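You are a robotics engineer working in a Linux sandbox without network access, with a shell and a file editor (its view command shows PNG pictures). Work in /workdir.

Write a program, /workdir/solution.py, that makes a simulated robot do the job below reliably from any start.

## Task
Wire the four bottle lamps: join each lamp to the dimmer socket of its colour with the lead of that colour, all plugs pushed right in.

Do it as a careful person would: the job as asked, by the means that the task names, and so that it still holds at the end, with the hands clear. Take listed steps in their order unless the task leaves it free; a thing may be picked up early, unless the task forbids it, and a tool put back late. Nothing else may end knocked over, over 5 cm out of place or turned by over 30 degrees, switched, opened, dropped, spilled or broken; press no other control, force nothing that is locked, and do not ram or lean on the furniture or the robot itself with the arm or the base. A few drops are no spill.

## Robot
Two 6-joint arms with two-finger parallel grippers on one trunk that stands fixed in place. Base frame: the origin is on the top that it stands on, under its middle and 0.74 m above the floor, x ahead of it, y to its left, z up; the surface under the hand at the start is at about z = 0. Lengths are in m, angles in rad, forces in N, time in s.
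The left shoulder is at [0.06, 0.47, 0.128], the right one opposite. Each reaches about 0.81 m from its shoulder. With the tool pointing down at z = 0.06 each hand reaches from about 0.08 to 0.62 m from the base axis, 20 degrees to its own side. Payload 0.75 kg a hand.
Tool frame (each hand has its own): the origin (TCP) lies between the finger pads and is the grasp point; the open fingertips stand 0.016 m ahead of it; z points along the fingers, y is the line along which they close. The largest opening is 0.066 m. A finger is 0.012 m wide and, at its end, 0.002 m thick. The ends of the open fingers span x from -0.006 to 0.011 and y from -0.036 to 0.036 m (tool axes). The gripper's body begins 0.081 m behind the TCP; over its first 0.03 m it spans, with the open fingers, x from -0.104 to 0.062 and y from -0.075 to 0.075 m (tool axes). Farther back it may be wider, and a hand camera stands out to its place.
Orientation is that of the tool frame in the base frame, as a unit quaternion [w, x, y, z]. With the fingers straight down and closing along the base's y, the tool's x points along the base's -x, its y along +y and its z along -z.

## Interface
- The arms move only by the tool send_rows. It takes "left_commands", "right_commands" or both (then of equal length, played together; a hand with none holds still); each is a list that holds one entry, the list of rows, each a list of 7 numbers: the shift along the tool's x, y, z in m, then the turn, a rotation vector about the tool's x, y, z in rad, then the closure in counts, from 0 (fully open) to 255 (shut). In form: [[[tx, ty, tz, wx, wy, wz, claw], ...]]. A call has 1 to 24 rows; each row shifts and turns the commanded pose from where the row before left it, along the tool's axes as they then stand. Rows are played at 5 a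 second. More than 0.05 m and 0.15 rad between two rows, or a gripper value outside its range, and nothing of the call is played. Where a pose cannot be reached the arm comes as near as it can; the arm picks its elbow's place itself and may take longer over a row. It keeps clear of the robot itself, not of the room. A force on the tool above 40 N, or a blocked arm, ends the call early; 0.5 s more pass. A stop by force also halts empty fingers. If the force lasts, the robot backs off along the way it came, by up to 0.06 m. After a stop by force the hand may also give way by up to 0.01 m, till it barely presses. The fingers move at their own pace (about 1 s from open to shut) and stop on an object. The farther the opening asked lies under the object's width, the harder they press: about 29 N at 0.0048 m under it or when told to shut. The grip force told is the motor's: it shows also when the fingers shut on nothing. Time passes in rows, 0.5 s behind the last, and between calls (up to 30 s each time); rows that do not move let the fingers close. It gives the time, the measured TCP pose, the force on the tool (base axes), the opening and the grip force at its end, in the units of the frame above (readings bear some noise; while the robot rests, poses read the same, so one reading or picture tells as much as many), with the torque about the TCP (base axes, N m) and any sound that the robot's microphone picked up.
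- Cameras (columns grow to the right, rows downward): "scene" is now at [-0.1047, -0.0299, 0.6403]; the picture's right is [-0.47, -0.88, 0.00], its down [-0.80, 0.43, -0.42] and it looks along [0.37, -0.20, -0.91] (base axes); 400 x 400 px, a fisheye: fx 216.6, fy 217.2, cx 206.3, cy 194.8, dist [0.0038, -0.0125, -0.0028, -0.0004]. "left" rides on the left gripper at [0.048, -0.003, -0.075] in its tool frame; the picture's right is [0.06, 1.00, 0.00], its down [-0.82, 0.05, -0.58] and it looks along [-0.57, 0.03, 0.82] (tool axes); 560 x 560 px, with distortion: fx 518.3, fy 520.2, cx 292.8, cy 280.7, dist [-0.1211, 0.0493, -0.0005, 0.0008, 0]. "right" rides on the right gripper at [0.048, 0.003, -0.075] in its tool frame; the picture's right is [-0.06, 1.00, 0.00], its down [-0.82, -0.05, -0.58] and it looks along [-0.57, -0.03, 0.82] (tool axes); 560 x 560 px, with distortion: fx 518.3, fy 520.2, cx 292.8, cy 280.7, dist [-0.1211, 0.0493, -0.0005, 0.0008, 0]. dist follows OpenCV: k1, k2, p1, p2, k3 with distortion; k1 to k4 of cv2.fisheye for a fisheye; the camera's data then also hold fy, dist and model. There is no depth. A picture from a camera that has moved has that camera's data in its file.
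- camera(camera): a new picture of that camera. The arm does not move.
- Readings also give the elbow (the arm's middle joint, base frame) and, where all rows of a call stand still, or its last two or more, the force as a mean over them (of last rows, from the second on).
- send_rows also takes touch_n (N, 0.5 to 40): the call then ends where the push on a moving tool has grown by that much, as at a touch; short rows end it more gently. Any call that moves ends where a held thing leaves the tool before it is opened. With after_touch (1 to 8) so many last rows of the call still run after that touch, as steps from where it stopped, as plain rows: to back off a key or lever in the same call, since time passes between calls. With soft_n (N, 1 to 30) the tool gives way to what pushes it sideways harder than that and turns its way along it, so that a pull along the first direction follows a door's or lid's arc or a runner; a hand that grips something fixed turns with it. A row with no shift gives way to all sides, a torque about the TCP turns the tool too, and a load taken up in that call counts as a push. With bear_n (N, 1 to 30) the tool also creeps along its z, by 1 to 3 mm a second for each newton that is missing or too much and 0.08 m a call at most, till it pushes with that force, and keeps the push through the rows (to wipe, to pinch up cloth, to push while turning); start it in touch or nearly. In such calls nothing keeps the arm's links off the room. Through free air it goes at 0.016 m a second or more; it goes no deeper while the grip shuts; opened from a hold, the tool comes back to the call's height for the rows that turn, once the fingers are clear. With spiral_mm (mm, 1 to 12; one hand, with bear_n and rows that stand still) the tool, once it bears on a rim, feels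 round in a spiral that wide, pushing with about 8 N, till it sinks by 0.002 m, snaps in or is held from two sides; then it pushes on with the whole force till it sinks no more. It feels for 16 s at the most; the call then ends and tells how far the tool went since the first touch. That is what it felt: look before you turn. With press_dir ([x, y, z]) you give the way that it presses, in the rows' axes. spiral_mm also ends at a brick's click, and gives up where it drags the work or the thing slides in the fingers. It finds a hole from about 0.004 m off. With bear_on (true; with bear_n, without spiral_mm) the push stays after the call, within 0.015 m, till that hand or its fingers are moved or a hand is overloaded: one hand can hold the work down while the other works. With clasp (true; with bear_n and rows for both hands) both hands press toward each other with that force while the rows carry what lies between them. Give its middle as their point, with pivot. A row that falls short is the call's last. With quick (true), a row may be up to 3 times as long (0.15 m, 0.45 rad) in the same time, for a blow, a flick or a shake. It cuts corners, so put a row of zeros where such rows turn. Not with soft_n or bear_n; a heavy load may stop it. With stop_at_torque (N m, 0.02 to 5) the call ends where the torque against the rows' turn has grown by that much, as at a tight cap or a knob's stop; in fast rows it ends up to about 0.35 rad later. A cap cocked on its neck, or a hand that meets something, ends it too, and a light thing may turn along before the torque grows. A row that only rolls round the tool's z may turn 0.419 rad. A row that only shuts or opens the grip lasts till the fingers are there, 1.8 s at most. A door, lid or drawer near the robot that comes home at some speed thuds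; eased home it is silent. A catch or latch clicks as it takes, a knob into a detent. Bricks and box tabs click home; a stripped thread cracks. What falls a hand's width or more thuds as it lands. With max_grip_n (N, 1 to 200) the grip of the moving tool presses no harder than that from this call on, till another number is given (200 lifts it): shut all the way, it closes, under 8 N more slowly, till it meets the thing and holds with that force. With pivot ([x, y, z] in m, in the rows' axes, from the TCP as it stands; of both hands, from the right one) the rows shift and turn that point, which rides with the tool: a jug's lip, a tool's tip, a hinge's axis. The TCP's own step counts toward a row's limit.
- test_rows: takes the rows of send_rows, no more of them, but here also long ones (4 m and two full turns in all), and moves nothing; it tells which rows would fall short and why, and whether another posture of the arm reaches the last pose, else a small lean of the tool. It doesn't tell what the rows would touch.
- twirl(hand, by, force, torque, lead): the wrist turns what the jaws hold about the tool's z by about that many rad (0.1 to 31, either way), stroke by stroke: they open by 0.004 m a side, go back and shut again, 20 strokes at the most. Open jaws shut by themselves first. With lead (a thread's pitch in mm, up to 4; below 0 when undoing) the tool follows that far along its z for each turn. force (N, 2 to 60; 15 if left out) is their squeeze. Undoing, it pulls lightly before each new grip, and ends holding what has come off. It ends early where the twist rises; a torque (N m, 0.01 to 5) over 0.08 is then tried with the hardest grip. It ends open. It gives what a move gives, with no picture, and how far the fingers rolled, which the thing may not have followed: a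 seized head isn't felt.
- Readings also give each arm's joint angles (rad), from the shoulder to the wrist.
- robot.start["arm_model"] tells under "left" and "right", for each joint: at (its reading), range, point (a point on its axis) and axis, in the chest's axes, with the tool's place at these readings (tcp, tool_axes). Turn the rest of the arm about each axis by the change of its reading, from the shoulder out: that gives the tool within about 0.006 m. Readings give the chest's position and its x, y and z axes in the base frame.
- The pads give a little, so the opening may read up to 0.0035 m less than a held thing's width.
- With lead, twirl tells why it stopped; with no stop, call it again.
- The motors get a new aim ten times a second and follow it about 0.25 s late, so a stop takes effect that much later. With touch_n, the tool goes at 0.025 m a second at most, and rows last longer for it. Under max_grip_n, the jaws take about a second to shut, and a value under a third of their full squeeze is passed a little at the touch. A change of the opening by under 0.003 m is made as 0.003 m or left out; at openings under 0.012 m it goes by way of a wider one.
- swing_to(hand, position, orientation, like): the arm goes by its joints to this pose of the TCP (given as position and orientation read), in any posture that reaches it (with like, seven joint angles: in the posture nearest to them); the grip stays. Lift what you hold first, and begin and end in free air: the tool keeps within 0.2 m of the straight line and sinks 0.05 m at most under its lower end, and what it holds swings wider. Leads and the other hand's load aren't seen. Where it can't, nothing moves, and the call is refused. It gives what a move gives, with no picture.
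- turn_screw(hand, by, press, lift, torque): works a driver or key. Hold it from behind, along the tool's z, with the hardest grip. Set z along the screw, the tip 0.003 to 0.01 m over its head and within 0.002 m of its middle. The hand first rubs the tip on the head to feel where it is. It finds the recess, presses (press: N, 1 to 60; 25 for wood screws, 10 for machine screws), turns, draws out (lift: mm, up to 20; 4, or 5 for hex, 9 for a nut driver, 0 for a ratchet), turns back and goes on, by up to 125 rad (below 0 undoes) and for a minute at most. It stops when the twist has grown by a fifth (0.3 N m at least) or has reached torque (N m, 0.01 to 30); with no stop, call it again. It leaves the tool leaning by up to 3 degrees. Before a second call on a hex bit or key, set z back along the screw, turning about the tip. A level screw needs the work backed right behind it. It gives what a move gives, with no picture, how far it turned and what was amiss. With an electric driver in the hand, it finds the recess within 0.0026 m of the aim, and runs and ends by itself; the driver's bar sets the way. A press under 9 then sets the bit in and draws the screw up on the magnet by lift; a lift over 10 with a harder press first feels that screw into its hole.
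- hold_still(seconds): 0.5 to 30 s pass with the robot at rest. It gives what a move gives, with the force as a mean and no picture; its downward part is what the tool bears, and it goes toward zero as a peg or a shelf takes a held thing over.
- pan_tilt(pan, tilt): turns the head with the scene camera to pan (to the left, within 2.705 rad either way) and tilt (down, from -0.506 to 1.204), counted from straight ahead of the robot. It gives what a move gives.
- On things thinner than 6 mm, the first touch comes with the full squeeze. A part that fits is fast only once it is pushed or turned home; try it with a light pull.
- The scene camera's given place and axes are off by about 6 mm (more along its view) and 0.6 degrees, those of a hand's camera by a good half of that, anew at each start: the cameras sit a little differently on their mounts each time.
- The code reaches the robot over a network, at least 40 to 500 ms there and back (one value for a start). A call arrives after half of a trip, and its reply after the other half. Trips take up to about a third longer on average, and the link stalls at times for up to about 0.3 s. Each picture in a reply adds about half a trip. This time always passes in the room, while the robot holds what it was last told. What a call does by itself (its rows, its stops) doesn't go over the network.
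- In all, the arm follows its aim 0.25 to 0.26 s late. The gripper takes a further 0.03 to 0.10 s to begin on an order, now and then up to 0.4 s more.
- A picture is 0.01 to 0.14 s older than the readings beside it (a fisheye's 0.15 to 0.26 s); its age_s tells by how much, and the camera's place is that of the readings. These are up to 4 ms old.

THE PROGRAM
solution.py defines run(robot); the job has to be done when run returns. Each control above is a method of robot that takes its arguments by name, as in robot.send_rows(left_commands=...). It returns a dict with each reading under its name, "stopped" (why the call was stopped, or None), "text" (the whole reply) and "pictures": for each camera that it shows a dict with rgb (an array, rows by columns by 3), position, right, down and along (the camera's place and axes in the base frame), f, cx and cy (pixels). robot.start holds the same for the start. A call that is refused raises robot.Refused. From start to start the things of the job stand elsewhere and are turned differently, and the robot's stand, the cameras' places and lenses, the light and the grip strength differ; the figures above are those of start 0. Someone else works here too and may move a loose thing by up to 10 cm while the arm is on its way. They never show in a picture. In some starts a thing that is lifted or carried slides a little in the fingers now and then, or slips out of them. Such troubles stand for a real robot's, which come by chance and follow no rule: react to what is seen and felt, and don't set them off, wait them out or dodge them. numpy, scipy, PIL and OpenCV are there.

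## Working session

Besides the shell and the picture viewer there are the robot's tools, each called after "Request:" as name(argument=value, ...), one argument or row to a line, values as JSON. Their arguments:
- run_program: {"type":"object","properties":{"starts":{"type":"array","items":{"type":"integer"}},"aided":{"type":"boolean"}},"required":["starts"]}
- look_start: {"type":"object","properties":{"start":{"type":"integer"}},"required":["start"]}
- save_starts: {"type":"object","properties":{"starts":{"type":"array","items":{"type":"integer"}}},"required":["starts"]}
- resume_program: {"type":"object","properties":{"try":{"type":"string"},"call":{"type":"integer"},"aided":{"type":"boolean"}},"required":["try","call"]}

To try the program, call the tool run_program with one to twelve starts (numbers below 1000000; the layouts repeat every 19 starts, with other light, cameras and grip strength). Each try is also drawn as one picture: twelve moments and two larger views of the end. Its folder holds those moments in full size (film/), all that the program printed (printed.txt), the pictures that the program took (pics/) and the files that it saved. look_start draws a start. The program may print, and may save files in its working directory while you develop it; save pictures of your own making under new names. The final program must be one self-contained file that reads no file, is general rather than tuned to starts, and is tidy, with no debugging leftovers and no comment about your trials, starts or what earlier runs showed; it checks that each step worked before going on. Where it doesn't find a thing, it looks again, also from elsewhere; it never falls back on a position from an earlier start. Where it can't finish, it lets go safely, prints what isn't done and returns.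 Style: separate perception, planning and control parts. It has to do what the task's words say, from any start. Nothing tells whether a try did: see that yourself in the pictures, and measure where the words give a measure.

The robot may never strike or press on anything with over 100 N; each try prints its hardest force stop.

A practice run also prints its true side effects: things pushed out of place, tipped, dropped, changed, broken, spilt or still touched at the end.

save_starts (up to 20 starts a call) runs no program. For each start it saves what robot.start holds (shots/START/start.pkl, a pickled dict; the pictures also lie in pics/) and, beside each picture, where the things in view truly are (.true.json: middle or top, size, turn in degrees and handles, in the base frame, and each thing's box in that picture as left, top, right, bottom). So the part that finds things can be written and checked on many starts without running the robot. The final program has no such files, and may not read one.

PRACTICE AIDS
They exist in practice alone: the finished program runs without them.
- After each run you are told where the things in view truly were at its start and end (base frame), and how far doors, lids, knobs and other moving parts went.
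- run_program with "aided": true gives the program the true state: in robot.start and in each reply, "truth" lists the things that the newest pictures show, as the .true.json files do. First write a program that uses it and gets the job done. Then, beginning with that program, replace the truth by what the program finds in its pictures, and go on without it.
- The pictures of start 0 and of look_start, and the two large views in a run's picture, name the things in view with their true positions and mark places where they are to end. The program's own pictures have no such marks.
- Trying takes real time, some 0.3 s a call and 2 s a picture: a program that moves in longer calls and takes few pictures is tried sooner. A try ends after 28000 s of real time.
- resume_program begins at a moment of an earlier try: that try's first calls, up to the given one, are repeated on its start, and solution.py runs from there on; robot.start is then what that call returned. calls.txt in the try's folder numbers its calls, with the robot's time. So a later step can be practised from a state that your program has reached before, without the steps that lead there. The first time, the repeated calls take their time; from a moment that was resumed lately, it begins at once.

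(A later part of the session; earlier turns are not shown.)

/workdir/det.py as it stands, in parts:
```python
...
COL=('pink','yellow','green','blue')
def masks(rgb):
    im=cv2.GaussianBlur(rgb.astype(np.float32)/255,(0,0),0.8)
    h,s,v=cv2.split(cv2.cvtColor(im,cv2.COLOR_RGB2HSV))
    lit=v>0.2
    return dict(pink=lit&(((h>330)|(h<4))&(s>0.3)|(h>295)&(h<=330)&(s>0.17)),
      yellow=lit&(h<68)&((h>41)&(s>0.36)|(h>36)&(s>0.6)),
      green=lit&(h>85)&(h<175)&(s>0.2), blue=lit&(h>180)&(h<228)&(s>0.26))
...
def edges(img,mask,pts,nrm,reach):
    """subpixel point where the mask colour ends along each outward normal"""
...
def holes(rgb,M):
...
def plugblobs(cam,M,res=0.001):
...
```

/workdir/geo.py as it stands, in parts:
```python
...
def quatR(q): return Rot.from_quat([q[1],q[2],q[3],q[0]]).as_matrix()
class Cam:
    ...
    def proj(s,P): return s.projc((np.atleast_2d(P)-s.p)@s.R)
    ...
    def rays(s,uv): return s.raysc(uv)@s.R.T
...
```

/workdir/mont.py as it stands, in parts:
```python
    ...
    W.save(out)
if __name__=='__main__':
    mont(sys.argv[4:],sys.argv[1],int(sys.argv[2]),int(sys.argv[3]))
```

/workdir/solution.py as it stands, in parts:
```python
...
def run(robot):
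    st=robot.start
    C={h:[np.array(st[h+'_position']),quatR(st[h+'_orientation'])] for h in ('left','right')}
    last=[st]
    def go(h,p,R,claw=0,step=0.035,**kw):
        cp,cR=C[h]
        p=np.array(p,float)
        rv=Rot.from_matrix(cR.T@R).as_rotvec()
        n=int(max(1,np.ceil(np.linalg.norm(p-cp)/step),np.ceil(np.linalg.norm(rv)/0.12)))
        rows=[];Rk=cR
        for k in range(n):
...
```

View /workdir/view/m.png

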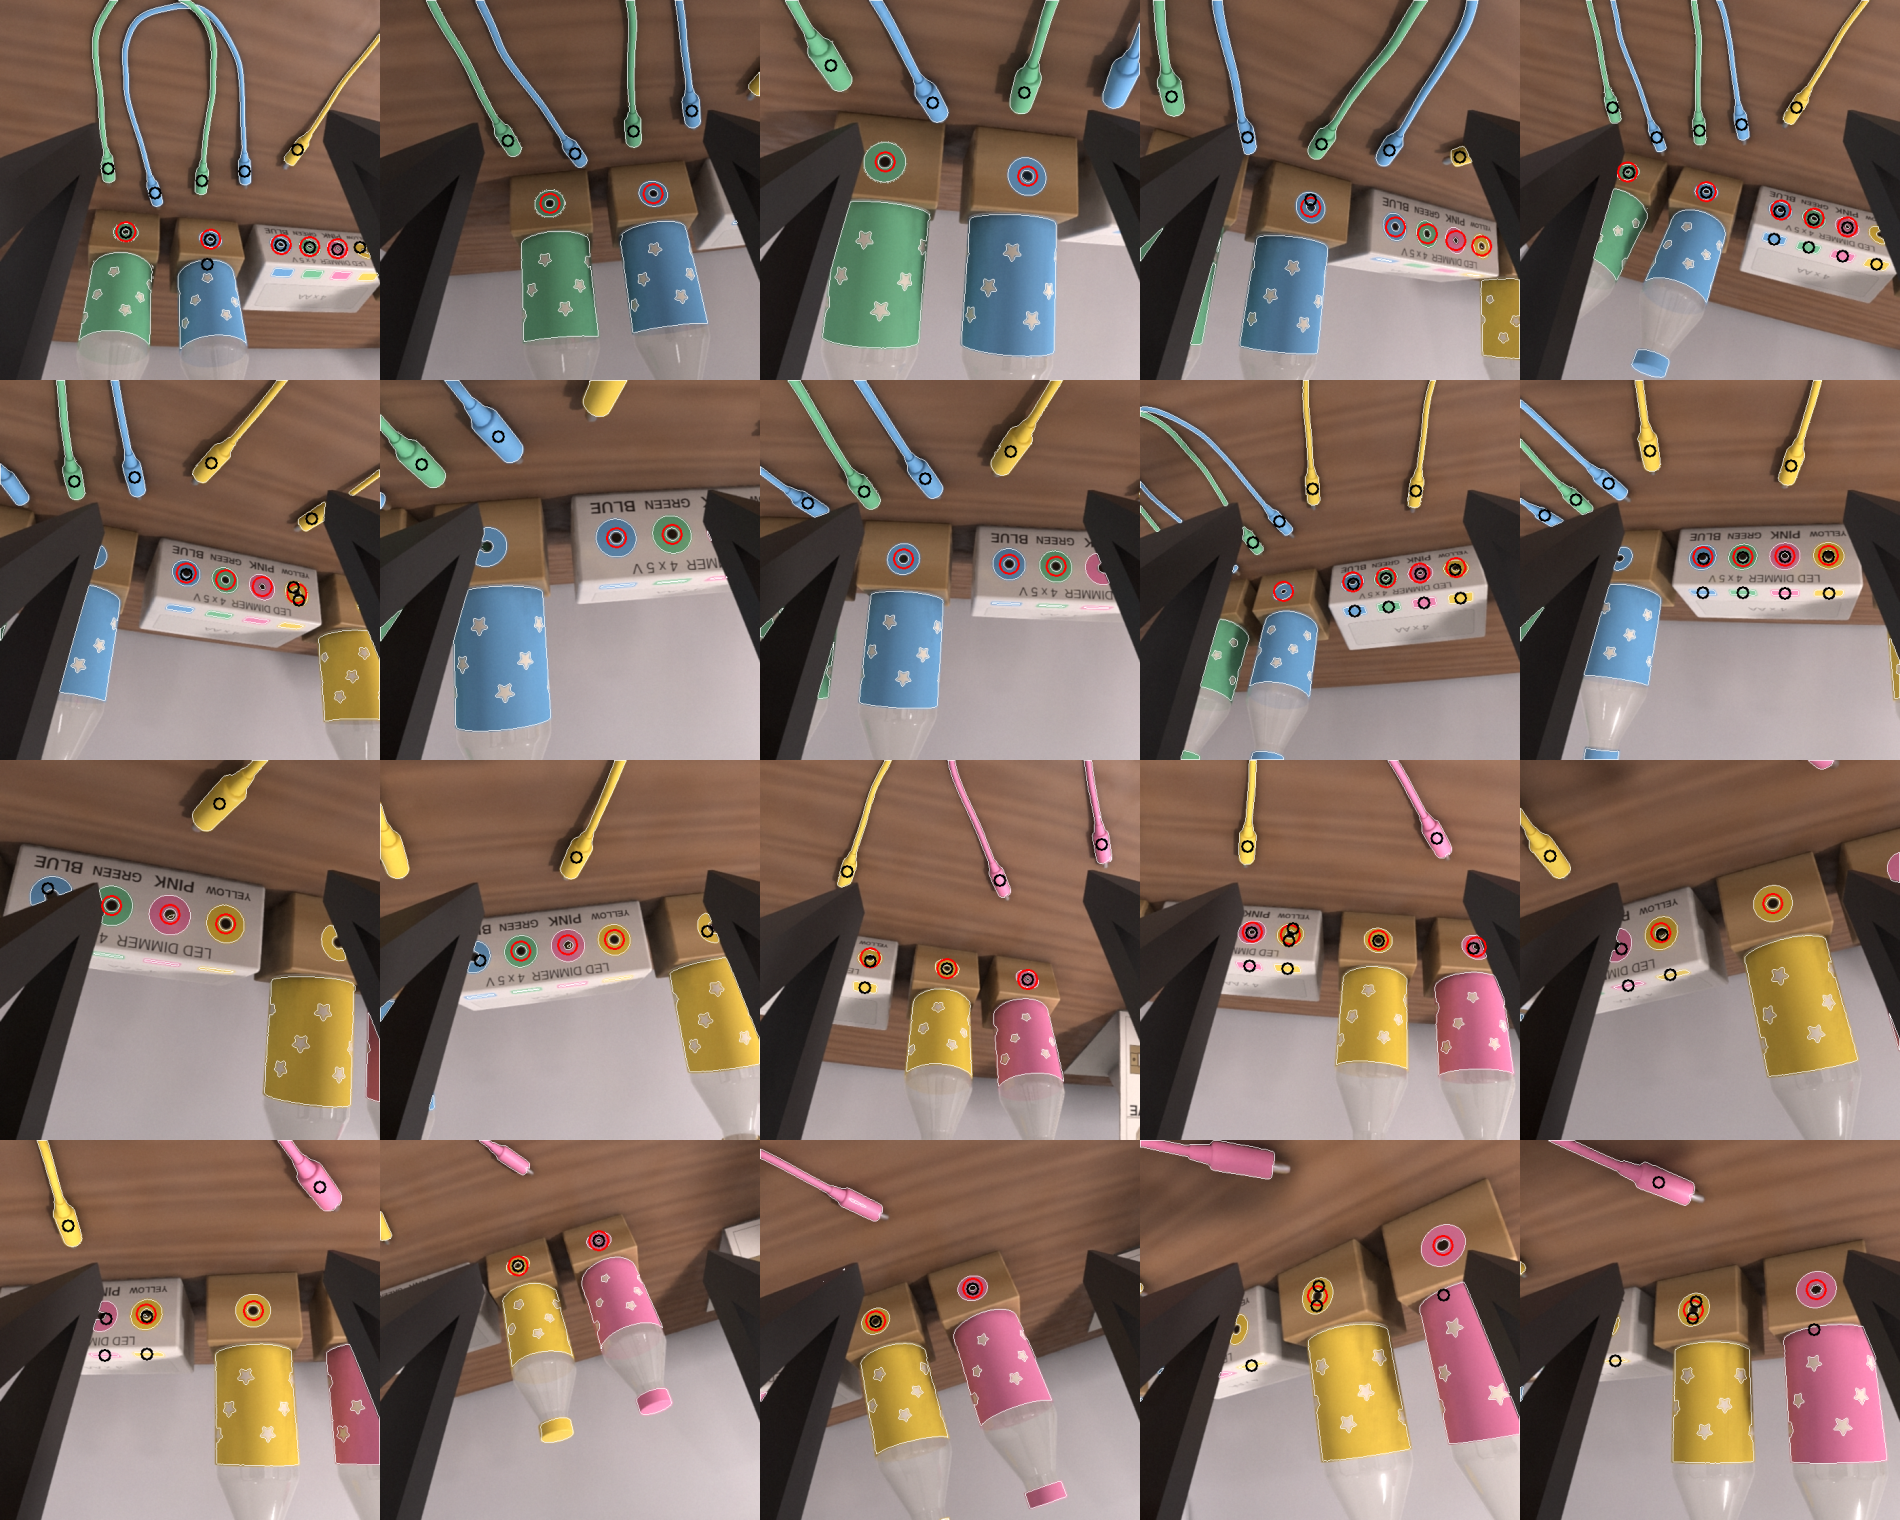

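```bash
cd /workdir; cat > ba.py <<'EOF'
from det import *
from scipy.optimize import least_squares
from scipy.spatial import ConvexHull
from scipy.sparse import lil_matrix
import copy,sys
np.set_printoptions(precision=4,suppress=True,linewidth=170)
def moved(cam,x):
    c=copy.copy(cam); c.R=cam.R@Rot.from_rotvec(x[:3]).as_matrix(); c.p=cam.p+cam.R@x[3:6]; return c
def fproj(c,P):
    X=(P-c.p)@c.R; x=X[:,0]/X[:,2]; y=X[:,1]/X[:,2]; r=x*x+y*y; k1,k2,p1,p2,k3=c.D
    g=1+r*(k1+r*(k2+r*k3))
    return np.stack([c.K[0,0]*(x*g+2*p1*x*y+p2*(r+2*x*x))+c.K[0,2],c.K[1,1]*(y*g+p1*(r+2*y*y)+2*p2*x*y)+c.K[1,2]],1)
def run(path,nv,fixed=None):
    D=pickle.load(open(path,'rb')); L=[D['log'][i] for i in nv]
    plugs=[]
    for e in L:
        for t in e['truth']:
            if 'plug' in t['name'] and not any(p[0]==t['name'].split()[0] and np.linalg.norm(p[1]-t['centre'])<0.02 for p in plugs): plugs.append((t['name'].split()[0],np.array(t['centre']),np.radians(t['yaw']+90)))
    V=[]
    for e in L:
        cam=Cam(e['pic']); M=masks(cam.rgb); V.append(dict(cam=cam,M=M,img=cam.rgb.astype(np.float32)/255,H=holes(cam.rgb,M),B=plugblobs(cam,M),h=e['cam'],read=e['read']))
    for h in ('right','left'):
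        ob=[]
        for v in V:
            if v['h']!=h: continue
            for c,u,p,a in v['B']:
                k=[(np.linalg.norm(v['cam'].proj(q[1])[0]-u),q[1]) for q in plugs if q[0]==c and np.linalg.norm(q[1]-p)<0.05]
                if k: ob.append((v['cam'],u,min(k,key=lambda t:t[0])[1]))
        if not ob: continue
        x=least_squares(lambda x:np.concatenate([fproj(moved(c,x),q[None])[0]-u for c,u,q in ob]+[x[3:]/0.002]),np.zeros(6),loss='cauchy',f_scale=4).x
        print(h,'const',np.degrees(x[:3]),x[3:]*1000)
        for v in V:
            if v['h']==h: v['x']=x.copy()
    # sockets
    S={}
    for v in V:
        c=moved(v['cam'],v['x']); v['HH']=[]
        for col,u,a in v['H']:
            d=c.rays(u)[0]; p=c.p+d*(0.44-c.p[0])/d[0]
            S.setdefault(col,[]).append((v,u,p))
    socks=[]
    for col in COL:
        y=np.array([p[1] for v,u,p in S[col]]); mid=(y.min()+y.max())/2
        for side in (0,1):
            ob=[o for o in S[col] if (o[2][1]>mid)==side]
            A=np.zeros((3,3));b=np.zeros(3)
            for v,u,p in ob:
                c=moved(v['cam'],v['x']); d=c.rays(u)[0];M=np.eye(3)-np.outer(d,d);A+=M;b+=M@c.p
                v['HH'].append((len(socks),u))
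            socks.append((col,np.linalg.solve(A,b)))
    n=len(V); npl=len(plugs)
    X=np.concatenate([np.concatenate([v['x'] for v in V]),np.concatenate([[*p,0] for c,p in socks]),np.concatenate([[p[1][0],p[1][1],p[2]] for p in plugs]),[0.012,0.006,-0.014,0.013]])
    def un(X): return X[:6*n].reshape(n,6),X[6*n:6*n+32].reshape(8,4),X[6*n+32:-4].reshape(npl,3),X[-4:]
    def discpts(s,R,ang): return s[:3]+R*(np.cos(ang)[:,None]*np.array([-np.sin(s[3]),np.cos(s[3]),0])+np.sin(ang)[:,None]*np.array([0,0,1]))
    def plugpts(p,dm,f,ang):
        d=np.array([np.cos(p[2]),np.sin(p[2]),0]); s=np.array([-d[1],d[0],0])
        return np.array([p[0],p[1],0.006])+(dm[2]+f*(dm[3]-dm[2]))[:,None]*d+dm[1]*(np.cos(ang)[:,None]*s+np.sin(ang)[:,None]*np.array([0,0,1]))
    for it,reach in enumerate((0,10,5,3,2)):
        xs,ss,ps,dm=un(X); O=[]
        for i,v in enumerate(V):
            c=moved(v['cam'],xs[i])
            for k,u in v['HH']: O.append(('h',i,k,u))
            if it==0:
                for col,u,p,a in v['B']:
                    for k,q in enumerate(plugs):
                        if q[0]==col and np.linalg.norm(c.proj(q[1])[0]-u)<25: O.append(('b',i,k,u))
                continue
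            for k,u in v['HH']:
                ang=np.linspace(0,2*np.pi,32,endpoint=False); U=fproj(c,discpts(ss[k],dm[0],ang)); T=np.roll(U,-1,0)-np.roll(U,1,0)
                N=np.c_[T[:,1],-T[:,0]]; N/=np.linalg.norm(N,axis=1)[:,None]; N*=np.sign(((U-U.mean(0))*N).sum(1))[:,None]
                e,B=edges(v['img'],v['M'][socks[k][0]],U,N,reach); ok=np.isfinite(e)&(B.max(1)>0.25)
                if ok.sum()>5: O.append(('d',i,k,ang[ok],N[ok],(U+e[:,None]*N)[ok]))
            for k,q in enumerate(plugs):
                pc=(q[1]-c.p)@c.R
                if pc[2]<0.04 or np.hypot(*pc[:2])>0.7*pc[2]: continue
                ang=np.tile(np.linspace(0,2*np.pi,48,endpoint=False),2); f=np.repeat([0.,1],48)
                U=fproj(c,plugpts(ps[k],dm,f,ang)); hv=ConvexHull(U).vertices; F=[];A=[];N=[]
                for a,b in zip(hv,np.roll(hv,-1)):
                    t=U[b]-U[a]; nn=np.array([t[1],-t[0]])/np.linalg.norm(t)
                    if f[a]!=f[b]:
                        for w in np.linspace(0.15,0.85,8): F.append(w);A.append(ang[a]);N.append(nn)
                    elif a%2==0: F.append(f[a]);A.append(ang[a]+np.angle(np.exp(1j*(ang[b]-ang[a])))/2);N.append(nn)
                F,A,N=map(np.array,(F,A,N)); U=fproj(c,plugpts(ps[k],dm,F,A))
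                e,B=edges(v['img'],v['M'][q[0]],U,N,reach); ok=np.isfinite(e)
                if ok.sum()>14: O.append(('p',i,k,F[ok],A[ok],N[ok],(U+e[:,None]*N)[ok]))
        def res(X,sp=None):
            xs,ss,ps,dm=un(X); cs=[moved(v['cam'],xs[i]) for i,v in enumerate(V)]; r=[]
            for o in O:
                c=cs[o[1]];k=o[2]
                if o[0]=='h': q=(fproj(c,ss[k,None,:3])[0]-o[3])*3
                elif o[0]=='b': q=(fproj(c,np.array([[ps[k,0],ps[k,1],0.006]]))[0]-o[3])*0.3
                elif o[0]=='d': q=((fproj(c,discpts(ss[k],dm[0],o[3]))-o[5])*o[4]).sum(1)*2
                else: q=((fproj(c,plugpts(ps[k],dm,o[3],o[4]))-o[6])*o[5]).sum(1)
                r.append(q)
                if sp is not None: sp.append((len(q),list(range(6*o[1],6*o[1]+6))+(list(range(6*n+4*k,6*n+4*k+4)) if o[0] in 'hd' else list(range(6*n+32+3*k,6*n+35+3*k)))+list(range(len(X)-4,len(X)))))
            return np.concatenate(r)
        X0=np.concatenate([np.concatenate([v['x'] for v in V]),np.concatenate([[*p,0] for c,p in socks]),np.concatenate([[p[1][0],p[1][1],p[2]] for p in plugs]),[0.012,0.006,-0.014,0.013]])
        W=np.concatenate([np.tile([30,30,30,100,100,100],n),np.tile([1,1,1,3],8),np.tile([3000,3000,100],npl),[10,10,10,10]]).astype(float)
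        sp=[];r=res(X,sp); J=lil_matrix((len(r)+len(X),len(X)),dtype=int); a=0
        for m,cols in sp: J[a:a+m,cols]=1; a+=m
        for j in range(len(X)): J[a+j,j]=1
        from scipy.optimize._numdiff import approx_derivative
        for g in range(5):
            r=res(X); w=1/np.sqrt(1+(r/(3 if it<2 else 1))**2); f=lambda X:np.r_[res(X)*w,(X-X0)*W]
            Jm=approx_derivative(f,X,method='2-point',abs_step=1e-7,sparsity=J); X=X-np.linalg.solve((Jm.T@Jm).toarray(),Jm.T@f(X))
        print(it,len(r),np.median(abs(res(X))))
    xs,ss,ps,dm=un(X)
    print('dims',dm*1000)
    for (c,p),s in sorted(zip(socks,ss),key=lambda t:t[1][1]): print(c,s[:3]*1000,np.degrees(s[3]).round(1))
    C=np.linalg.inv((Jm.T@Jm).toarray()); sd=np.sqrt(np.diag(C))[:6*n].reshape(n,6)
    out=[]
    for i,v in enumerate(V):
        h=v['h']; c=moved(v['cam'],xs[i]); Rt=quatR(v['read'][h+'_orientation']); pt=np.array(v['read'][h+'_position'])
        dR=c.R@v['cam'].R.T; tcp=c.p+dR@(pt-v['cam'].p)
        print(i,h[0],'rot(tool)',np.degrees(Rt.T@Rot.from_matrix(dR).as_rotvec()).round(1),'rot(base)',np.degrees(Rot.from_matrix(dR).as_rotvec()).round(1),'tcp',((tcp-pt)*1000).round(1),'sd',np.degrees(sd[i,:3].max()).round(1),(sd[i,3:].max()*1000).round(1),np.round(v['read'][h+'_joint angles'],2)[[0,1,3,4,5,6]])
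        out.append(dict(h=h,cam=v['cam'],true=c,read=v['read'],cov=C[6*i:6*i+6,6*i:6*i+6],x=xs[i]))
    pickle.dump(dict(views=out,start=D['start'],socks=ss,cols=[c for c,p in socks]),open(path.replace('log.pkl','ba.pkl').replace('runs/','view/').replace('/ba','_ba'),'wb'))
if __name__=='__main__':
    run('runs/004_start4/log.pkl',list(range(0,27)))
    run('runs/004_start0/log.pkl',list(range(0,17)))
    run('runs/004_start15/log.pkl',list(range(0,17)))
EOF
time python3 ba.py
```

```text
right const [-1.814  -8.0897 -5.3674] [34.761   9.3213  1.7651]
left const [-6.4013  4.4179  1.332 ] [-45.9369 -33.5621 -10.4705]
0 260 0.35302624640229396
1 5425 0.331850130190513
2 5596 0.21053167124008368
3 5520 0.19584454623297137
4 5432 0.1918208544105544
dims [ 13.0178   5.9349 -12.9712  12.7434]
green [ 418.6006 -435.3466   32.0461] -0.5
blue [ 419.0957 -345.4481   31.7349] -0.3
blue [ 419.7153 -264.5074   31.5248] -0.5
green [ 419.8785 -228.5752   31.4789] -0.4
pink [ 420.0162 -192.6221   31.4409] -0.5
yellow [ 420.2109 -156.5742   31.3567] -0.5
yellow [419.5806 -75.4557  31.4151] -0.9
pink [419.978   14.3097  30.9848] -0.5
0 r rot(tool) [ 5.1 -1.9 -0.7] rot(base) [-5.1 -2.   0.7] tcp [ 6.5 -7.3  2.7] sd 0.2 1.6 [ 0.62 -0.3   1.58  0.    1.86  0.62]
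1 r rot(tool) [ 5.4  0.7 -2.1] rot(base) [-5.5 -0.7  1.8] tcp [  3.6 -12.2   0.2] sd 0.2 1.1 [ 0.26 -0.76  2.23  0.16  1.58  0.06]
2 r rot(tool) [ 4. -2. -5.] rot(base) [-5.8 -2.1  2.5] tcp [ 4.8 -8.2  2.4] sd 0.2 0.9 [ 0.54 -0.94  2.69 -0.14  0.96  0.67]
3 r rot(tool) [ 1.6 -1.7 -6.5] rot(base) [-5.2 -2.1  4.1] tcp [4.3 0.6 5.5] sd 0.1 0.6 [ 0.54 -0.56  2.81 -0.86  0.4   1.18]
4 r rot(tool) [ 2.   1.1 -6.3] rot(base) [-5.3 -1.1  4. ] tcp [ 1.9 -4.7  0.2] sd 0.1 0.5 [ 0.35 -0.89  2.87  0.05  0.55 -0.13]
5 r rot(tool) [ 4.4 -3.5 -2. ] rot(base) [-4.1 -3.8  2.1] tcp [11.7 -5.9  6.2] sd 0.2 1.2 [ 1.04 -0.43  2.03 -0.17  1.61  0.89]
6 r rot(tool) [ 3.  -2.6 -5.2] rot(base) [-4.  -3.9  3.4] tcp [10.  -3.8  6.1] sd 0.1 0.6 [ 1.07 -0.57  2.52 -0.38  0.92  0.98]
7 r rot(tool) [ 0.1 -3.  -6.2] rot(base) [-4.  -3.5  4.4] tcp [5.2 3.4 6.9] sd 0.1 0.4 [ 0.97 -0.28  2.62 -1.04  0.58  1.86]
8 r rot(tool) [ 0.2 -4.1 -5.3] rot(base) [-3.3 -3.9  4.4] tcp [8.4 2.9 9.4] sd 0.1 0.4 [ 1.22 -0.34  2.6  -0.8   0.87  1.77]
9 r rot(tool) [ 2.4 -4.9 -2.3] rot(base) [-3.8 -4.   2.2] tcp [10.2 -4.8  4. ] sd 0.2 1.1 [ 1.16 -0.18  1.8  -0.1   1.54  1.42]
10 r rot(tool) [ 0.6 -5.1 -3.8] rot(base) [-3.2 -4.2  3.6] tcp [9.3 0.1 8.6] sd 0.1 0.6 [ 1.31 -0.06  2.07 -0.47  1.23  1.68]
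11 r rot(tool) [ 0.5 -3.5 -5.7] rot(base) [-3.3 -3.8  4.4] tcp [5.3 5.  8.8] sd 0.2 0.5 [ 1.18  0.    2.31 -0.97  0.74  1.7 ]
12 r rot(tool) [-0.3 -3.5 -5.6] rot(base) [-3.  -4.1  4.2] tcp [5.1 3.8 7.1] sd 0.1 0.5 [ 1.3  -0.11  2.39 -0.87  0.75  1.98]
13 r rot(tool) [ 4.4 -3.6 -2.7] rot(base) [-3.7 -4.6  2. ] tcp [ 8.7 -2.6  1.3] sd 0.2 1.3 [ 1.23  0.04  1.56 -0.04  1.44  1.02]
14 r rot(tool) [ 2.3 -4.7 -3.6] rot(base) [-3.3 -4.6  2.8] tcp [ 7.6 -0.5  6.4] sd 0.2 0.9 [ 1.34  0.13  1.7  -0.35  1.29  1.42]
15 r rot(tool) [ 0.1 -4.1 -4.5] rot(base) [-3.7 -3.8  3. ] tcp [4.8 4.7 8.4] sd 0.3 1.5 [ 1.29  0.25  1.83 -0.68  1.    1.98]
16 r rot(tool) [ 0.4 -4.7 -4.4] rot(base) [-3.3 -4.3  3.5] tcp [5.2 2.9 8.6] sd 0.2 0.8 [ 1.34  0.25  1.81 -0.62  1.1   1.77]
17 r rot(tool) [ 1.9 -5.  -2.9] rot(base) [-3.6 -4.9  1. ] tcp [ 5.7 -0.9  1.5] sd 0.2 1.6 [ 1.33  0.24  1.22 -0.27  1.43  1.55]
18 r rot(tool) [ 1.6 -4.1 -4. ] rot(base) [-3.8 -4.2  1.9] tcp [5.9 1.5 4.2] sd 0.3 1.7 [ 1.34  0.3   1.47 -0.39  1.1   1.71]
19 r rot(tool) [ 0.3 -5.1 -2.5] rot(base) [-4.2 -3.6  1.4] tcp [3.9 2.7 7.9] sd 0.4 1.8 [ 1.29  0.7   1.05 -0.55  1.47  1.97]
20 r rot(tool) [ 1.5 -4.9 -2.1] rot(base) [-4.1 -3.7  1.1] tcp [6.  4.4 8.7] sd 0.3 1.5 [ 1.34  0.67  1.12 -0.53  1.47  1.81]
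21 r rot(tool) [ 4.1 -4.3 -7.3] rot(base) [-8.3 -3.7  2.7] tcp [ 5.6 12.9  7.3] sd 1.1 3.2 [ 1.23 -0.06  2.3  -0.87  0.8   2.03]
22 l rot(tool) [ 2.8 -1.8 -2.4] rot(base) [-3.6 -0.9  1.9] tcp [-12.7 -14.6  -4.7] sd 0.2 1.1 [ 1.32  0.22  1.39 -0.16  1.46  1.07]
23 l rot(tool) [ 2.9 -1.7 -2.4] rot(base) [-3.7 -0.7  1.6] tcp [-12.8 -14.2  -4.2] sd 0.2 1.0 [ 1.34  0.24  1.41 -0.21  1.37  1.07]
24 l rot(tool) [ 2.9 -1.7 -2.4] rot(base) [-3.7 -0.7  1.6] tcp [-12.7 -14.6  -4.2] sd 0.2 1.0 [ 1.34  0.25  1.41 -0.22  1.37  1.07]
25 l rot(tool) [ 1.6 -2.9 -2.4] rot(base) [-3.1 -1.   2.4] tcp [-11.2 -14.3  -2. ] sd 0.1 0.8 [ 1.2   0.06  1.61 -0.    1.29  0.59]
26 l rot(tool) [ 0.8 -3.1 -2.4] rot(base) [-2.5 -1.3  2.9] tcp [-11.5 -13.6  -2.3] sd 0.2 1.4 [1.13 0.05 1.29 0.15 1.73 0.37]
right const [-1.2699  3.2047 -2.5672] [-10.8648  -5.9854  -5.0449]
0 224 0.1045924911279883
1 3999 0.24429115269317106
2 3914 0.16708959692042746
3 3852 0.15278780005868492
4 3812 0.1515934140073147
dims [ 13.0152   6.0103 -11.9135  13.9265]
green [ 420.1148 -434.6234   32.0162] -0.0
blue [ 420.1845 -344.8597   32.1183] -0.1
blue [ 420.5362 -263.9274   32.0896] -0.2
green [ 420.6027 -227.9078   32.1   ] -0.2
pink [ 420.5826 -191.8991   32.1307] -0.1
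yellow [ 420.5761 -155.7966   32.1652] -0.2
yellow [419.9381 -74.9026  32.3877] 0.4
pink [419.5493  14.7852  32.6658] 0.3
0 r rot(tool) [-1.2 -1.2 -4.2] rot(base) [ 1.2 -1.2  4.2] tcp [-4.7 -7.3 -0.3] sd 0.9 6.2 [ 0.17 -0.33  1.54 -0.    1.94  0.17]
1 r rot(tool) [-0.7 -0.7 -4.1] rot(base) [ 0.6 -1.2  3.9] tcp [-0.7 -5.4  0.2] sd 0.1 1.1 [ 0.25 -0.76  2.22  0.15  1.58  0.05]
2 r rot(tool) [-0.9 -0.5 -3.7] rot(base) [-0.8 -1.   3.6] tcp [-3.5 -3.8 -1. ] sd 0.2 1.3 [ 0.52 -0.92  2.69 -0.13  0.94  0.65]
3 r rot(tool) [-0.8 -0.3 -3.5] rot(base) [-1.6 -0.3  3.3] tcp [-4.6 -4.  -1.3] sd 0.2 0.9 [ 0.54 -0.56  2.82 -0.85  0.41  1.17]
4 r rot(tool) [-0.2 -0.9 -3.7] rot(base) [-1.4 -1.5  3.1] tcp [-0.7 -5.6 -0. ] sd 0.1 0.7 [ 0.33 -0.89  2.87  0.07  0.55 -0.17]
5 r rot(tool) [-1.1 -0.  -4.1] rot(base) [0.6 0.8 4.1] tcp [-1.9 -4.9  2.7] sd 0.2 1.2 [ 1.04 -0.43  2.04 -0.18  1.61  0.89]
6 r rot(tool) [-1.  -0.2 -3.7] rot(base) [-0.6 -0.3  3.8] tcp [-3.1 -5.7  0.6] sd 0.1 0.6 [ 1.07 -0.56  2.53 -0.39  0.9   0.98]
7 r rot(tool) [-0.7  0.4 -3.6] rot(base) [-1.7  0.1  3.3] tcp [-5.8 -4.6 -1.6] sd 0.1 0.6 [ 0.98 -0.28  2.62 -1.05  0.58  1.87]
8 r rot(tool) [-0.8  0.4 -3.7] rot(base) [-1.4  0.6  3.4] tcp [-5.2 -4.8 -0.8] sd 0.1 0.6 [ 1.21 -0.32  2.6  -0.82  0.86  1.78]
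9 r rot(tool) [-0.9  0.5 -4. ] rot(base) [0.6 0.5 4. ] tcp [-3.7 -3.7  3.5] sd 0.2 1.1 [ 1.16 -0.18  1.8  -0.11  1.54  1.41]
10 r rot(tool) [-0.8  0.6 -3.8] rot(base) [-0.7  1.1  3.7] tcp [-5.3 -3.6  1.7] sd 0.1 0.6 [ 1.31 -0.05  2.06 -0.47  1.22  1.68]
11 r rot(tool) [-0.8  0.4 -3.6] rot(base) [-1.7  0.3  3.3] tcp [-4.2 -5.8  0.5] sd 0.1 0.6 [ 1.18  0.    2.31 -0.96  0.74  1.69]
12 r rot(tool) [-0.6  0.5 -3.6] rot(base) [-1.5  0.1  3.3] tcp [-5.2 -5.1 -0.4] sd 0.1 0.6 [ 1.31 -0.1   2.39 -0.87  0.75  1.99]
13 r rot(tool) [-1.   0.1 -3.9] rot(base) [0.6 0.  4. ] tcp [-1.  -4.8  4.2] sd 0.2 1.3 [ 1.24  0.06  1.53 -0.04  1.45  1.02]
14 r rot(tool) [-0.9  0.4 -3.8] rot(base) [-0.4  0.5  3.9] tcp [-3.5 -4.4  3.4] sd 0.1 0.7 [ 1.34  0.13  1.7  -0.34  1.29  1.4 ]
15 r rot(tool) [-0.6  0.6 -3.7] rot(base) [-1.4  0.3  3.5] tcp [-5.6 -3.3  0.7] sd 0.1 0.6 [ 1.29  0.25  1.83 -0.66  1.    1.95]
16 r rot(tool) [-0.7  0.4 -3.6] rot(base) [-1.2  0.6  3.5] tcp [-4.6 -4.1  1.6] sd 0.1 0.5 [ 1.34  0.25  1.82 -0.61  1.1   1.74]
right const [-2.0133 -7.4931 -6.3601] [31.6296  5.8683 10.5644]
0 168 0.22678548532179404
1 3335 0.29685355571620875
2 3506 0.20206594074956113
3 3476 0.19938278071062243
4 3450 0.19496579257631727
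dims [ 13.0247   6.0142 -12.5566  13.2429]
green [ 418.6224 -435.0577   32.7537] -0.2
blue [ 419.3151 -345.3361   32.1513] -0.5
blue [ 420.0582 -264.3294   31.7851] -0.5
green [ 420.2103 -228.2924   31.6814] -0.5
pink [ 420.4141 -192.2368   31.5432] -0.6
yellow [ 420.6583 -156.092    31.3995] -0.3
pink [ 123.3571 -128.1926  318.4317] 0.0
yellow [419.7494 -74.9757  31.691 ] -0.0
0 r rot(tool) [8.4 1.9 0. ] rot(base) [-8.4  1.9  0. ] tcp [ 6.4 13.6  4.6] sd 1.0 6.7 [ 0.32 -0.19  1.61  0.    1.73  0.31]
1 r rot(tool) [ 4.7  2.5 -1. ] rot(base) [-5.2  1.3  1. ] tcp [ 3.  -5.1 -3.2] sd 0.2 1.0 [ 0.27 -0.76  2.23  0.15  1.58  0.07]
2 r rot(tool) [ 4.2  0.  -3.7] rot(base) [-5.4 -0.   1.5] tcp [ 6.5 -3.4 -3. ] sd 0.1 0.7 [ 0.52 -0.95  2.69 -0.12  0.96  0.64]
3 r rot(tool) [ 2.5 -0.5 -5.1] rot(base) [-5.1 -0.8  2.4] tcp [7.3 2.4 1.2] sd 0.1 0.5 [ 0.54 -0.56  2.8  -0.85  0.41  1.17]
4 r rot(tool) [ 1.6  2.9 -4.9] rot(base) [-4.9  1.   3. ] tcp [ 0.4  1.3 -6.1] sd 0.1 0.6 [ 0.34 -0.88  2.87  0.05  0.55 -0.14]
5 r rot(tool) [ 4.8 -1.6 -0.9] rot(base) [-4.6 -2.1  0.7] tcp [12.8 -3.6  2.2] sd 0.2 1.1 [ 1.04 -0.43  2.04 -0.18  1.61  0.89]
6 r rot(tool) [ 3.6 -0.8 -3.8] rot(base) [-4.5 -2.1  1.9] tcp [11.6 -1.7  2.2] sd 0.1 0.5 [ 1.08 -0.56  2.52 -0.39  0.91  1.  ]
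7 r rot(tool) [ 1.3 -2.3 -4.7] rot(base) [-4.  -2.5  2.6] tcp [10.8  4.5  5.5] sd 0.1 0.5 [ 0.97 -0.29  2.62 -1.04  0.59  1.86]
8 r rot(tool) [ 1.4 -3.2 -3.9] rot(base) [-3.6 -3.   2.5] tcp [13.8  4.   6.7] sd 0.1 0.5 [ 1.21 -0.33  2.6  -0.81  0.88  1.77]
9 r rot(tool) [ 3.4 -3.7 -1.1] rot(base) [-4.3 -2.6  0.9] tcp [13.7 -2.6  0.9] sd 0.2 1.0 [ 1.16 -0.17  1.8  -0.1   1.54  1.42]
10 r rot(tool) [ 2.  -4.1 -2.5] rot(base) [-3.6 -3.3  1.8] tcp [14.8  1.5  5.9] sd 0.1 0.6 [ 1.31 -0.06  2.08 -0.48  1.22  1.69]
11 r rot(tool) [ 1.7 -2.5 -4.2] rot(base) [-3.5 -2.9  2.4] tcp [10.7  6.1  6.5] sd 0.2 0.9 [ 1.18  0.    2.3  -0.96  0.75  1.7 ]
12 r rot(tool) [ 0.9 -2.9 -4.2] rot(base) [-3.2 -3.3  2.5] tcp [11.7  5.2  5.8] sd 0.1 0.5 [ 1.31 -0.11  2.39 -0.87  0.76  1.98]
13 r rot(tool) [ 4.8 -1.4 -1.4] rot(base) [-4.5 -2.5  0.8] tcp [12.  -0.4  0.1] sd 0.3 1.7 [ 1.23  0.04  1.56 -0.04  1.44  1.02]
14 r rot(tool) [ 3.2 -3.1 -2.3] rot(base) [-3.8 -3.1  1.2] tcp [13.   0.9  3.7] sd 0.2 0.9 [ 1.34  0.12  1.7  -0.34  1.29  1.4 ]
15 r rot(tool) [ 0.9 -3.8 -3.3] rot(base) [-3.5 -3.3  1.7] tcp [11.7  3.9  5.9] sd 0.3 1.4 [ 1.29  0.25  1.82 -0.66  1.01  1.95]
16 r rot(tool) [ 1.6 -3.6 -3. ] rot(base) [-3.3 -3.2  1.8] tcp [12.1  3.5  6.3] sd 0.1 0.6 [ 1.34  0.25  1.82 -0.6   1.1   1.74]
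real	0m31.136s
user	0m36.041s
sys	0m1.788s
```

```bash
cd /workdir; cat > kin.py <<'EOF'
from geo import *
J=[0,1,3,4,5,6]
def rod(w,a):
    K=np.array([[0,-w[2],w[1]],[w[2],0,-w[0]],[-w[1],w[0],0]]); return np.eye(3)+np.sin(a)*K+(1-np.cos(a))*K@K
class Arm:
    def __init__(s,st,h):
        m=st['arm_model'][h]; c=np.array(st['chest position'])
        s.at=np.array(m['at'])[J]; s.pt=np.array(m['point'])[J]+c; s.ax=np.array(m['axis'])[J]; s.ax/=np.linalg.norm(s.ax,axis=1)[:,None]
        s.tcp=np.array(m['tcp'])+c; s.R=Rot.from_matrix(np.array(m['tool_axes']).T).as_matrix()
    def fk(s,q,full=False):
        R=np.eye(3);t=np.zeros(3);P=[];A=[]
        for p,w,a in zip(s.pt,s.ax,q-s.at):
            P.append(R@p+t);A.append(R@w)
            Rj=rod(w,a); t=t+R@(p-Rj@p); R=R@Rj
        if full: return R@s.tcp+t,R@s.R,np.array(P),np.array(A)
        return R@s.tcp+t,R@s.R
EOF
cat > fiterr.py <<'EOF'
from kin import *
from scipy.optimize import least_squares
np.set_printoptions(precision=2,suppress=True,linewidth=170)
for n in (4,0,15):
    D=pickle.load(open(f'view/004_start{n}_ba.pkl','rb')); A=Arm(D['start'],'right')
    V=[v for v in D['views'] if v['h']=='right' and np.sqrt(np.diag(v['cov'])[:3].max())<0.007]
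    print('FK err',np.array([np.linalg.norm(A.fk(np.array(v['read']['right_joint angles'])[J])[0]-v['read']['right_position']) for v in V])*1000)
    for mode in ('off','off+mount','off+mount+flex','off+mount+flex+base'):
        def res(x,raw=False):
            r=[]
            for v in V:
                q=np.array(v['read']['right_joint angles'])[J]; p0,R0,P,Ax=A.fk(q,True)
                tau=np.array([np.cross(p0*0.4+P[4]*0.6-P[j],[0,0,-1])@Ax[j] for j in range(6)])
                p1,R1=A.fk(q+x[:6]+x[12:18]*tau); dR=R1@R0.T
                c=v['cam']; pc=p1+dR@(c.p-p0); Rc=dR@c.R
                pc=pc+Rc@x[9:12]; Rc=Rc@Rot.from_rotvec(x[6:9]).as_matrix()
                Rb=Rot.from_rotvec(x[18:21]).as_matrix(); pc=Rb@(pc-A.pt[0])+A.pt[0]+x[21:24]; Rc=Rb@Rc
                e=np.r_[Rot.from_matrix(v['true'].R.T@Rc).as_rotvec(),c.R.T@(pc-v['true'].p)]
                r.append(e if raw else np.linalg.solve(np.linalg.cholesky(v['cov']+np.diag([0.002]*3+[0.0005]*3)**2),e))
            if raw: return np.array(r)
            w=np.r_[[5]*6,[100 if 'mount' in mode else 1e6]*3,[200 if 'mount' in mode else 1e6]*3,[3 if 'flex' in mode else 1e6]*6,[20 if 'base' in mode else 1e6]*3,[100 if 'base' in mode else 1e6]*3]
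            return np.r_[np.concatenate(r),x*w]
        s=least_squares(res,np.zeros(24)); x=s.x; r=res(x,True)
        print(n,mode,'cost',round(s.cost,1),'rms',np.degrees(r[:,:3].std(0)),r[:,3:].std(0)*1000,'\n    off',np.degrees(x[:6]),'mount',np.degrees(x[6:9]),x[9:12]*1000,'flex',np.degrees(x[12:18]),'base',np.degrees(x[18:21]),x[21:]*1000)
EOF
python3 fiterr.py
```

```text
FK err [0.19 0.33 0.55 0.52 0.19 0.16 0.48 0.23 0.93 0.56 0.24 0.45 0.18 0.4  0.53 0.42 0.57 0.63 0.76 0.74]
4 off cost 183.9 rms [0.32 0.41 0.19] [2.27 1.04 0.85] 
    off [ 1.17  0.56 -0.62 -5.02  1.59 -1.19] mount [-0. -0. -0.] [-0.  0. -0.] flex [-0.  0. -0.  0. -0. -0.] base [-0. -0.  0.] [-0. -0.  0.]
4 off+mount cost 64.7 rms [0.16 0.41 0.14] [2.19 0.92 0.67] 
    off [ 1.23  0.62 -0.34 -4.7   1.05 -1.11] mount [-0.44 -0.43 -0.29] [-0.19  1.88 -0.35] flex [ 0.  0. -0. -0. -0. -0.] base [-0. -0.  0.] [0. 0. 0.]
4 off+mount+flex cost 60.7 rms [0.16 0.4  0.13] [2.1  1.04 0.65] 
    off [ 1.31  0.32  0.5  -4.78  1.13 -1.  ] mount [-0.35 -0.43 -0.3 ] [0.19 1.87 0.2 ] flex [ 0.    0.57 -2.73 -0.64  2.37 -0.06] base [-0. -0.  0.] [0. 0. 0.]
4 off+mount+flex+base cost 28.9 rms [0.15 0.39 0.11] [1.74 0.78 0.37] 
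    off [ 1.33 -0.41  0.67 -4.76  1.08 -0.8 ] mount [-0.43 -0.27 -0.15] [-2.5   0.51 -1.87] flex [-0.    0.69 -1.23  1.18  1.22 -0.03] base [-0.46  0.1   0.08] [4.22 4.07 2.04]
FK err [0.16 0.21 0.36 0.27 0.18 0.2  0.22 0.85 0.52 0.38 0.45 0.07 0.32 0.67 0.4  0.29]
0 off cost 194.1 rms [0.09 0.09 0.05] [1.87 2.34 0.85] 
    off [-0.1  -1.53  1.32  0.46 -0.68 -4.09] mount [-0. -0. -0.] [-0. -0. -0.] flex [ 0.  0. -0.  0.  0.  0.] base [-0. -0. -0.] [-0. -0.  0.]
0 off+mount cost 13.7 rms [0.09 0.09 0.05] [0.58 0.89 0.38] 
    off [-0.18 -0.59  0.46  0.42 -0.72 -4.15] mount [0.06 0.05 0.07] [-4.56 -1.14 -3.49] flex [-0. -0.  0.  0.  0. -0.] base [ 0.  0. -0.] [ 0.  0. -0.]
0 off+mount+flex cost 12.5 rms [0.1  0.1  0.05] [0.55 0.83 0.28] 
    off [-0.2  -0.33  0.16  0.46 -0.74 -4.2 ] mount [-0.01  0.07  0.08] [-4.84 -1.08 -3.71] flex [-0.   -0.56  0.87  0.95 -1.43 -0.01] base [ 0.  0. -0.] [ 0.  0. -0.]
0 off+mount+flex+base cost 5.6 rms [0.07 0.06 0.04] [0.41 0.29 0.23] 
    off [-0.12 -0.67  0.46  0.38 -0.57 -4.21] mount [-0.06 -0.03  0.04] [-5.06 -0.69 -5.22] flex [-0.    0.29 -0.26 -1.34 -2.06  0.03] base [ 0.19  0.24 -0.01] [ 1.15  0.82 -1.74]
FK err [0.47 0.27 0.42 0.77 0.37 0.52 0.24 0.27 0.57 0.42 0.23 0.44 0.53 0.26 0.52 0.58]
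15 off cost 475.7 rms [0.24 0.17 0.08] [2.13 3.45 1.56] 
    off [ 0.67  1.78 -1.42 -4.2   2.24 -0.57] mount [ 0.  0. -0.] [0. 0. 0.] flex [ 0. -0.  0. -0.  0. -0.] base [0. 0. 0.] [ 0.  0. -0.]
15 off+mount cost 81.7 rms [0.22 0.18 0.05] [1.27 1.72 1.11] 
    off [ 0.79  0.46 -0.17 -4.22  2.03 -0.41] mount [ 0.32 -0.33 -0.26] [6.62 2.67 4.43] flex [ 0. -0. -0.  0. -0. -0.] base [0. 0. 0.] [0. 0. 0.]
15 off+mount+flex cost 73.2 rms [0.25 0.2  0.07] [1.21 1.69 0.88] 
    off [ 0.85  0.8   0.36 -4.21  2.1  -0.35] mount [ 0.27 -0.3  -0.25] [6.34 2.65 4.64] flex [ 0.   -0.92 -2.19  0.57  1.28 -0.23] base [0. 0. 0.] [0. 0. 0.]
15 off+mount+flex+base cost 14.9 rms [0.17 0.13 0.06] [0.73 0.67 0.35] 
    off [ 1.08 -0.51  0.57 -4.17  2.2   0.09] mount [ 0.22 -0.05 -0.08] [ 2.71  1.02 -0.92] flex [-0.   -0.06  0.02  0.68 -2.95 -0.17] base [-0.62  0.19  0.07] [8.84 5.58 1.12]
```

```bash
cd /workdir; cat > solution.py <<'EOF'
import numpy as np, pickle
from scipy.spatial.transform import Rotation as Rot

def quatR(q): return Rot.from_quat([q[1],q[2],q[3],q[0]]).as_matrix()
DOWN=np.diag([-1.,1,-1])
def toolR(yaw,tilt,roll=0):
    return Rot.from_euler('ZXY',[yaw,roll,-tilt],degrees=True).as_matrix()@DOWN
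LOG=[]
def run(robot):
    st=robot.start
    C={h:[np.array(st[h+'_position']),quatR(st[h+'_orientation'])] for h in ('left','right')}
    def mk(h,p,R,claw,step):
        cp,cR=C[h]
        rv=Rot.from_matrix(cR.T@R).as_rotvec()
        n=int(max(1,np.ceil(np.linalg.norm(p-cp)/step),np.ceil(np.linalg.norm(rv)/0.12)))
        rows=[];Rk=cR
        for k in range(n):
            rows.append([*map(float,Rk.T@((p-cp)/n)),*map(float,rv/n),claw]); Rk=Rk@Rot.from_rotvec(rv/n).as_matrix()
        return rows
    def log(r,tag):
        LOG.append(dict(tag=tag,read={k:v for k,v in r.items() if k not in('pictures','truth')},cmd=list(C['right'])))
    def go(p,R,claw=200,step=0.035,still=0,tag='go',**kw):
        h='right';p=np.array(p,float)
        rows=mk(h,p,R,claw,step)+[[0,0,0,0,0,0,claw]]*still
        r=robot.send_rows(**{h+'_commands':[rows]},**kw)
        C[h]=[p,R]; log(r,tag)
    go([0.28,-0.25,0.2],toolR(0,20))
    for p,yaw,t in (([0.22,-0.1,0.12],0,25),([0.2,0.0,0.1],0,0),([0.15,-0.2,0.1],0,30),([0.1,-0.25,0.1],0,0),([0.27,0.03,0.02],0,38),([0.25,-0.47,0.02],0,38),([0.2,-0.47,0.02],0,0),([0.3,-0.55,0.02],30,38),([0.3,-0.55,0.02],-30,38),([0.398,0.065,0.042],0,40),([0.3,-0.45,0.02],0,40),([0.27,-0.4,0.02],-20,40)):
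        print(p,yaw,t,robot.test_rows(right_commands=[mk('right',np.array(p),toolR(yaw,t),200,0.03)])['text'])
    rng=np.random.default_rng(0)
    for p0 in ([0.33,-0.22,0.07],[0.34,-0.42,0.07]):
        p0=np.array(p0); R=toolR(0,40)
        go(p0,R,tag='big')
        for s in (0.5,0.5,1,2,4): log(robot.hold_still(seconds=s),'hold')
        for ax in range(3):
            for sg in (1,1,1,1,1,1,-1,-1,-1,-1,-1,-1,-1,-1,-1,1,1,1):
                d=np.zeros(3); d[ax]=0.002*sg
                go(C['right'][0]+d,R,tag='s%d'%ax)
            log(robot.hold_still(seconds=3),'hold')
        for k in range(25):
            go(p0+rng.uniform(-1,1,3)*0.01,R@Rot.from_rotvec(rng.normal(size=3)*0.015).as_matrix(),tag='rnd',still=2*(k%2))
    pickle.dump(dict(log=LOG,start=st),open('log.pkl','wb'))
EOF
```

```text
(no output)
```

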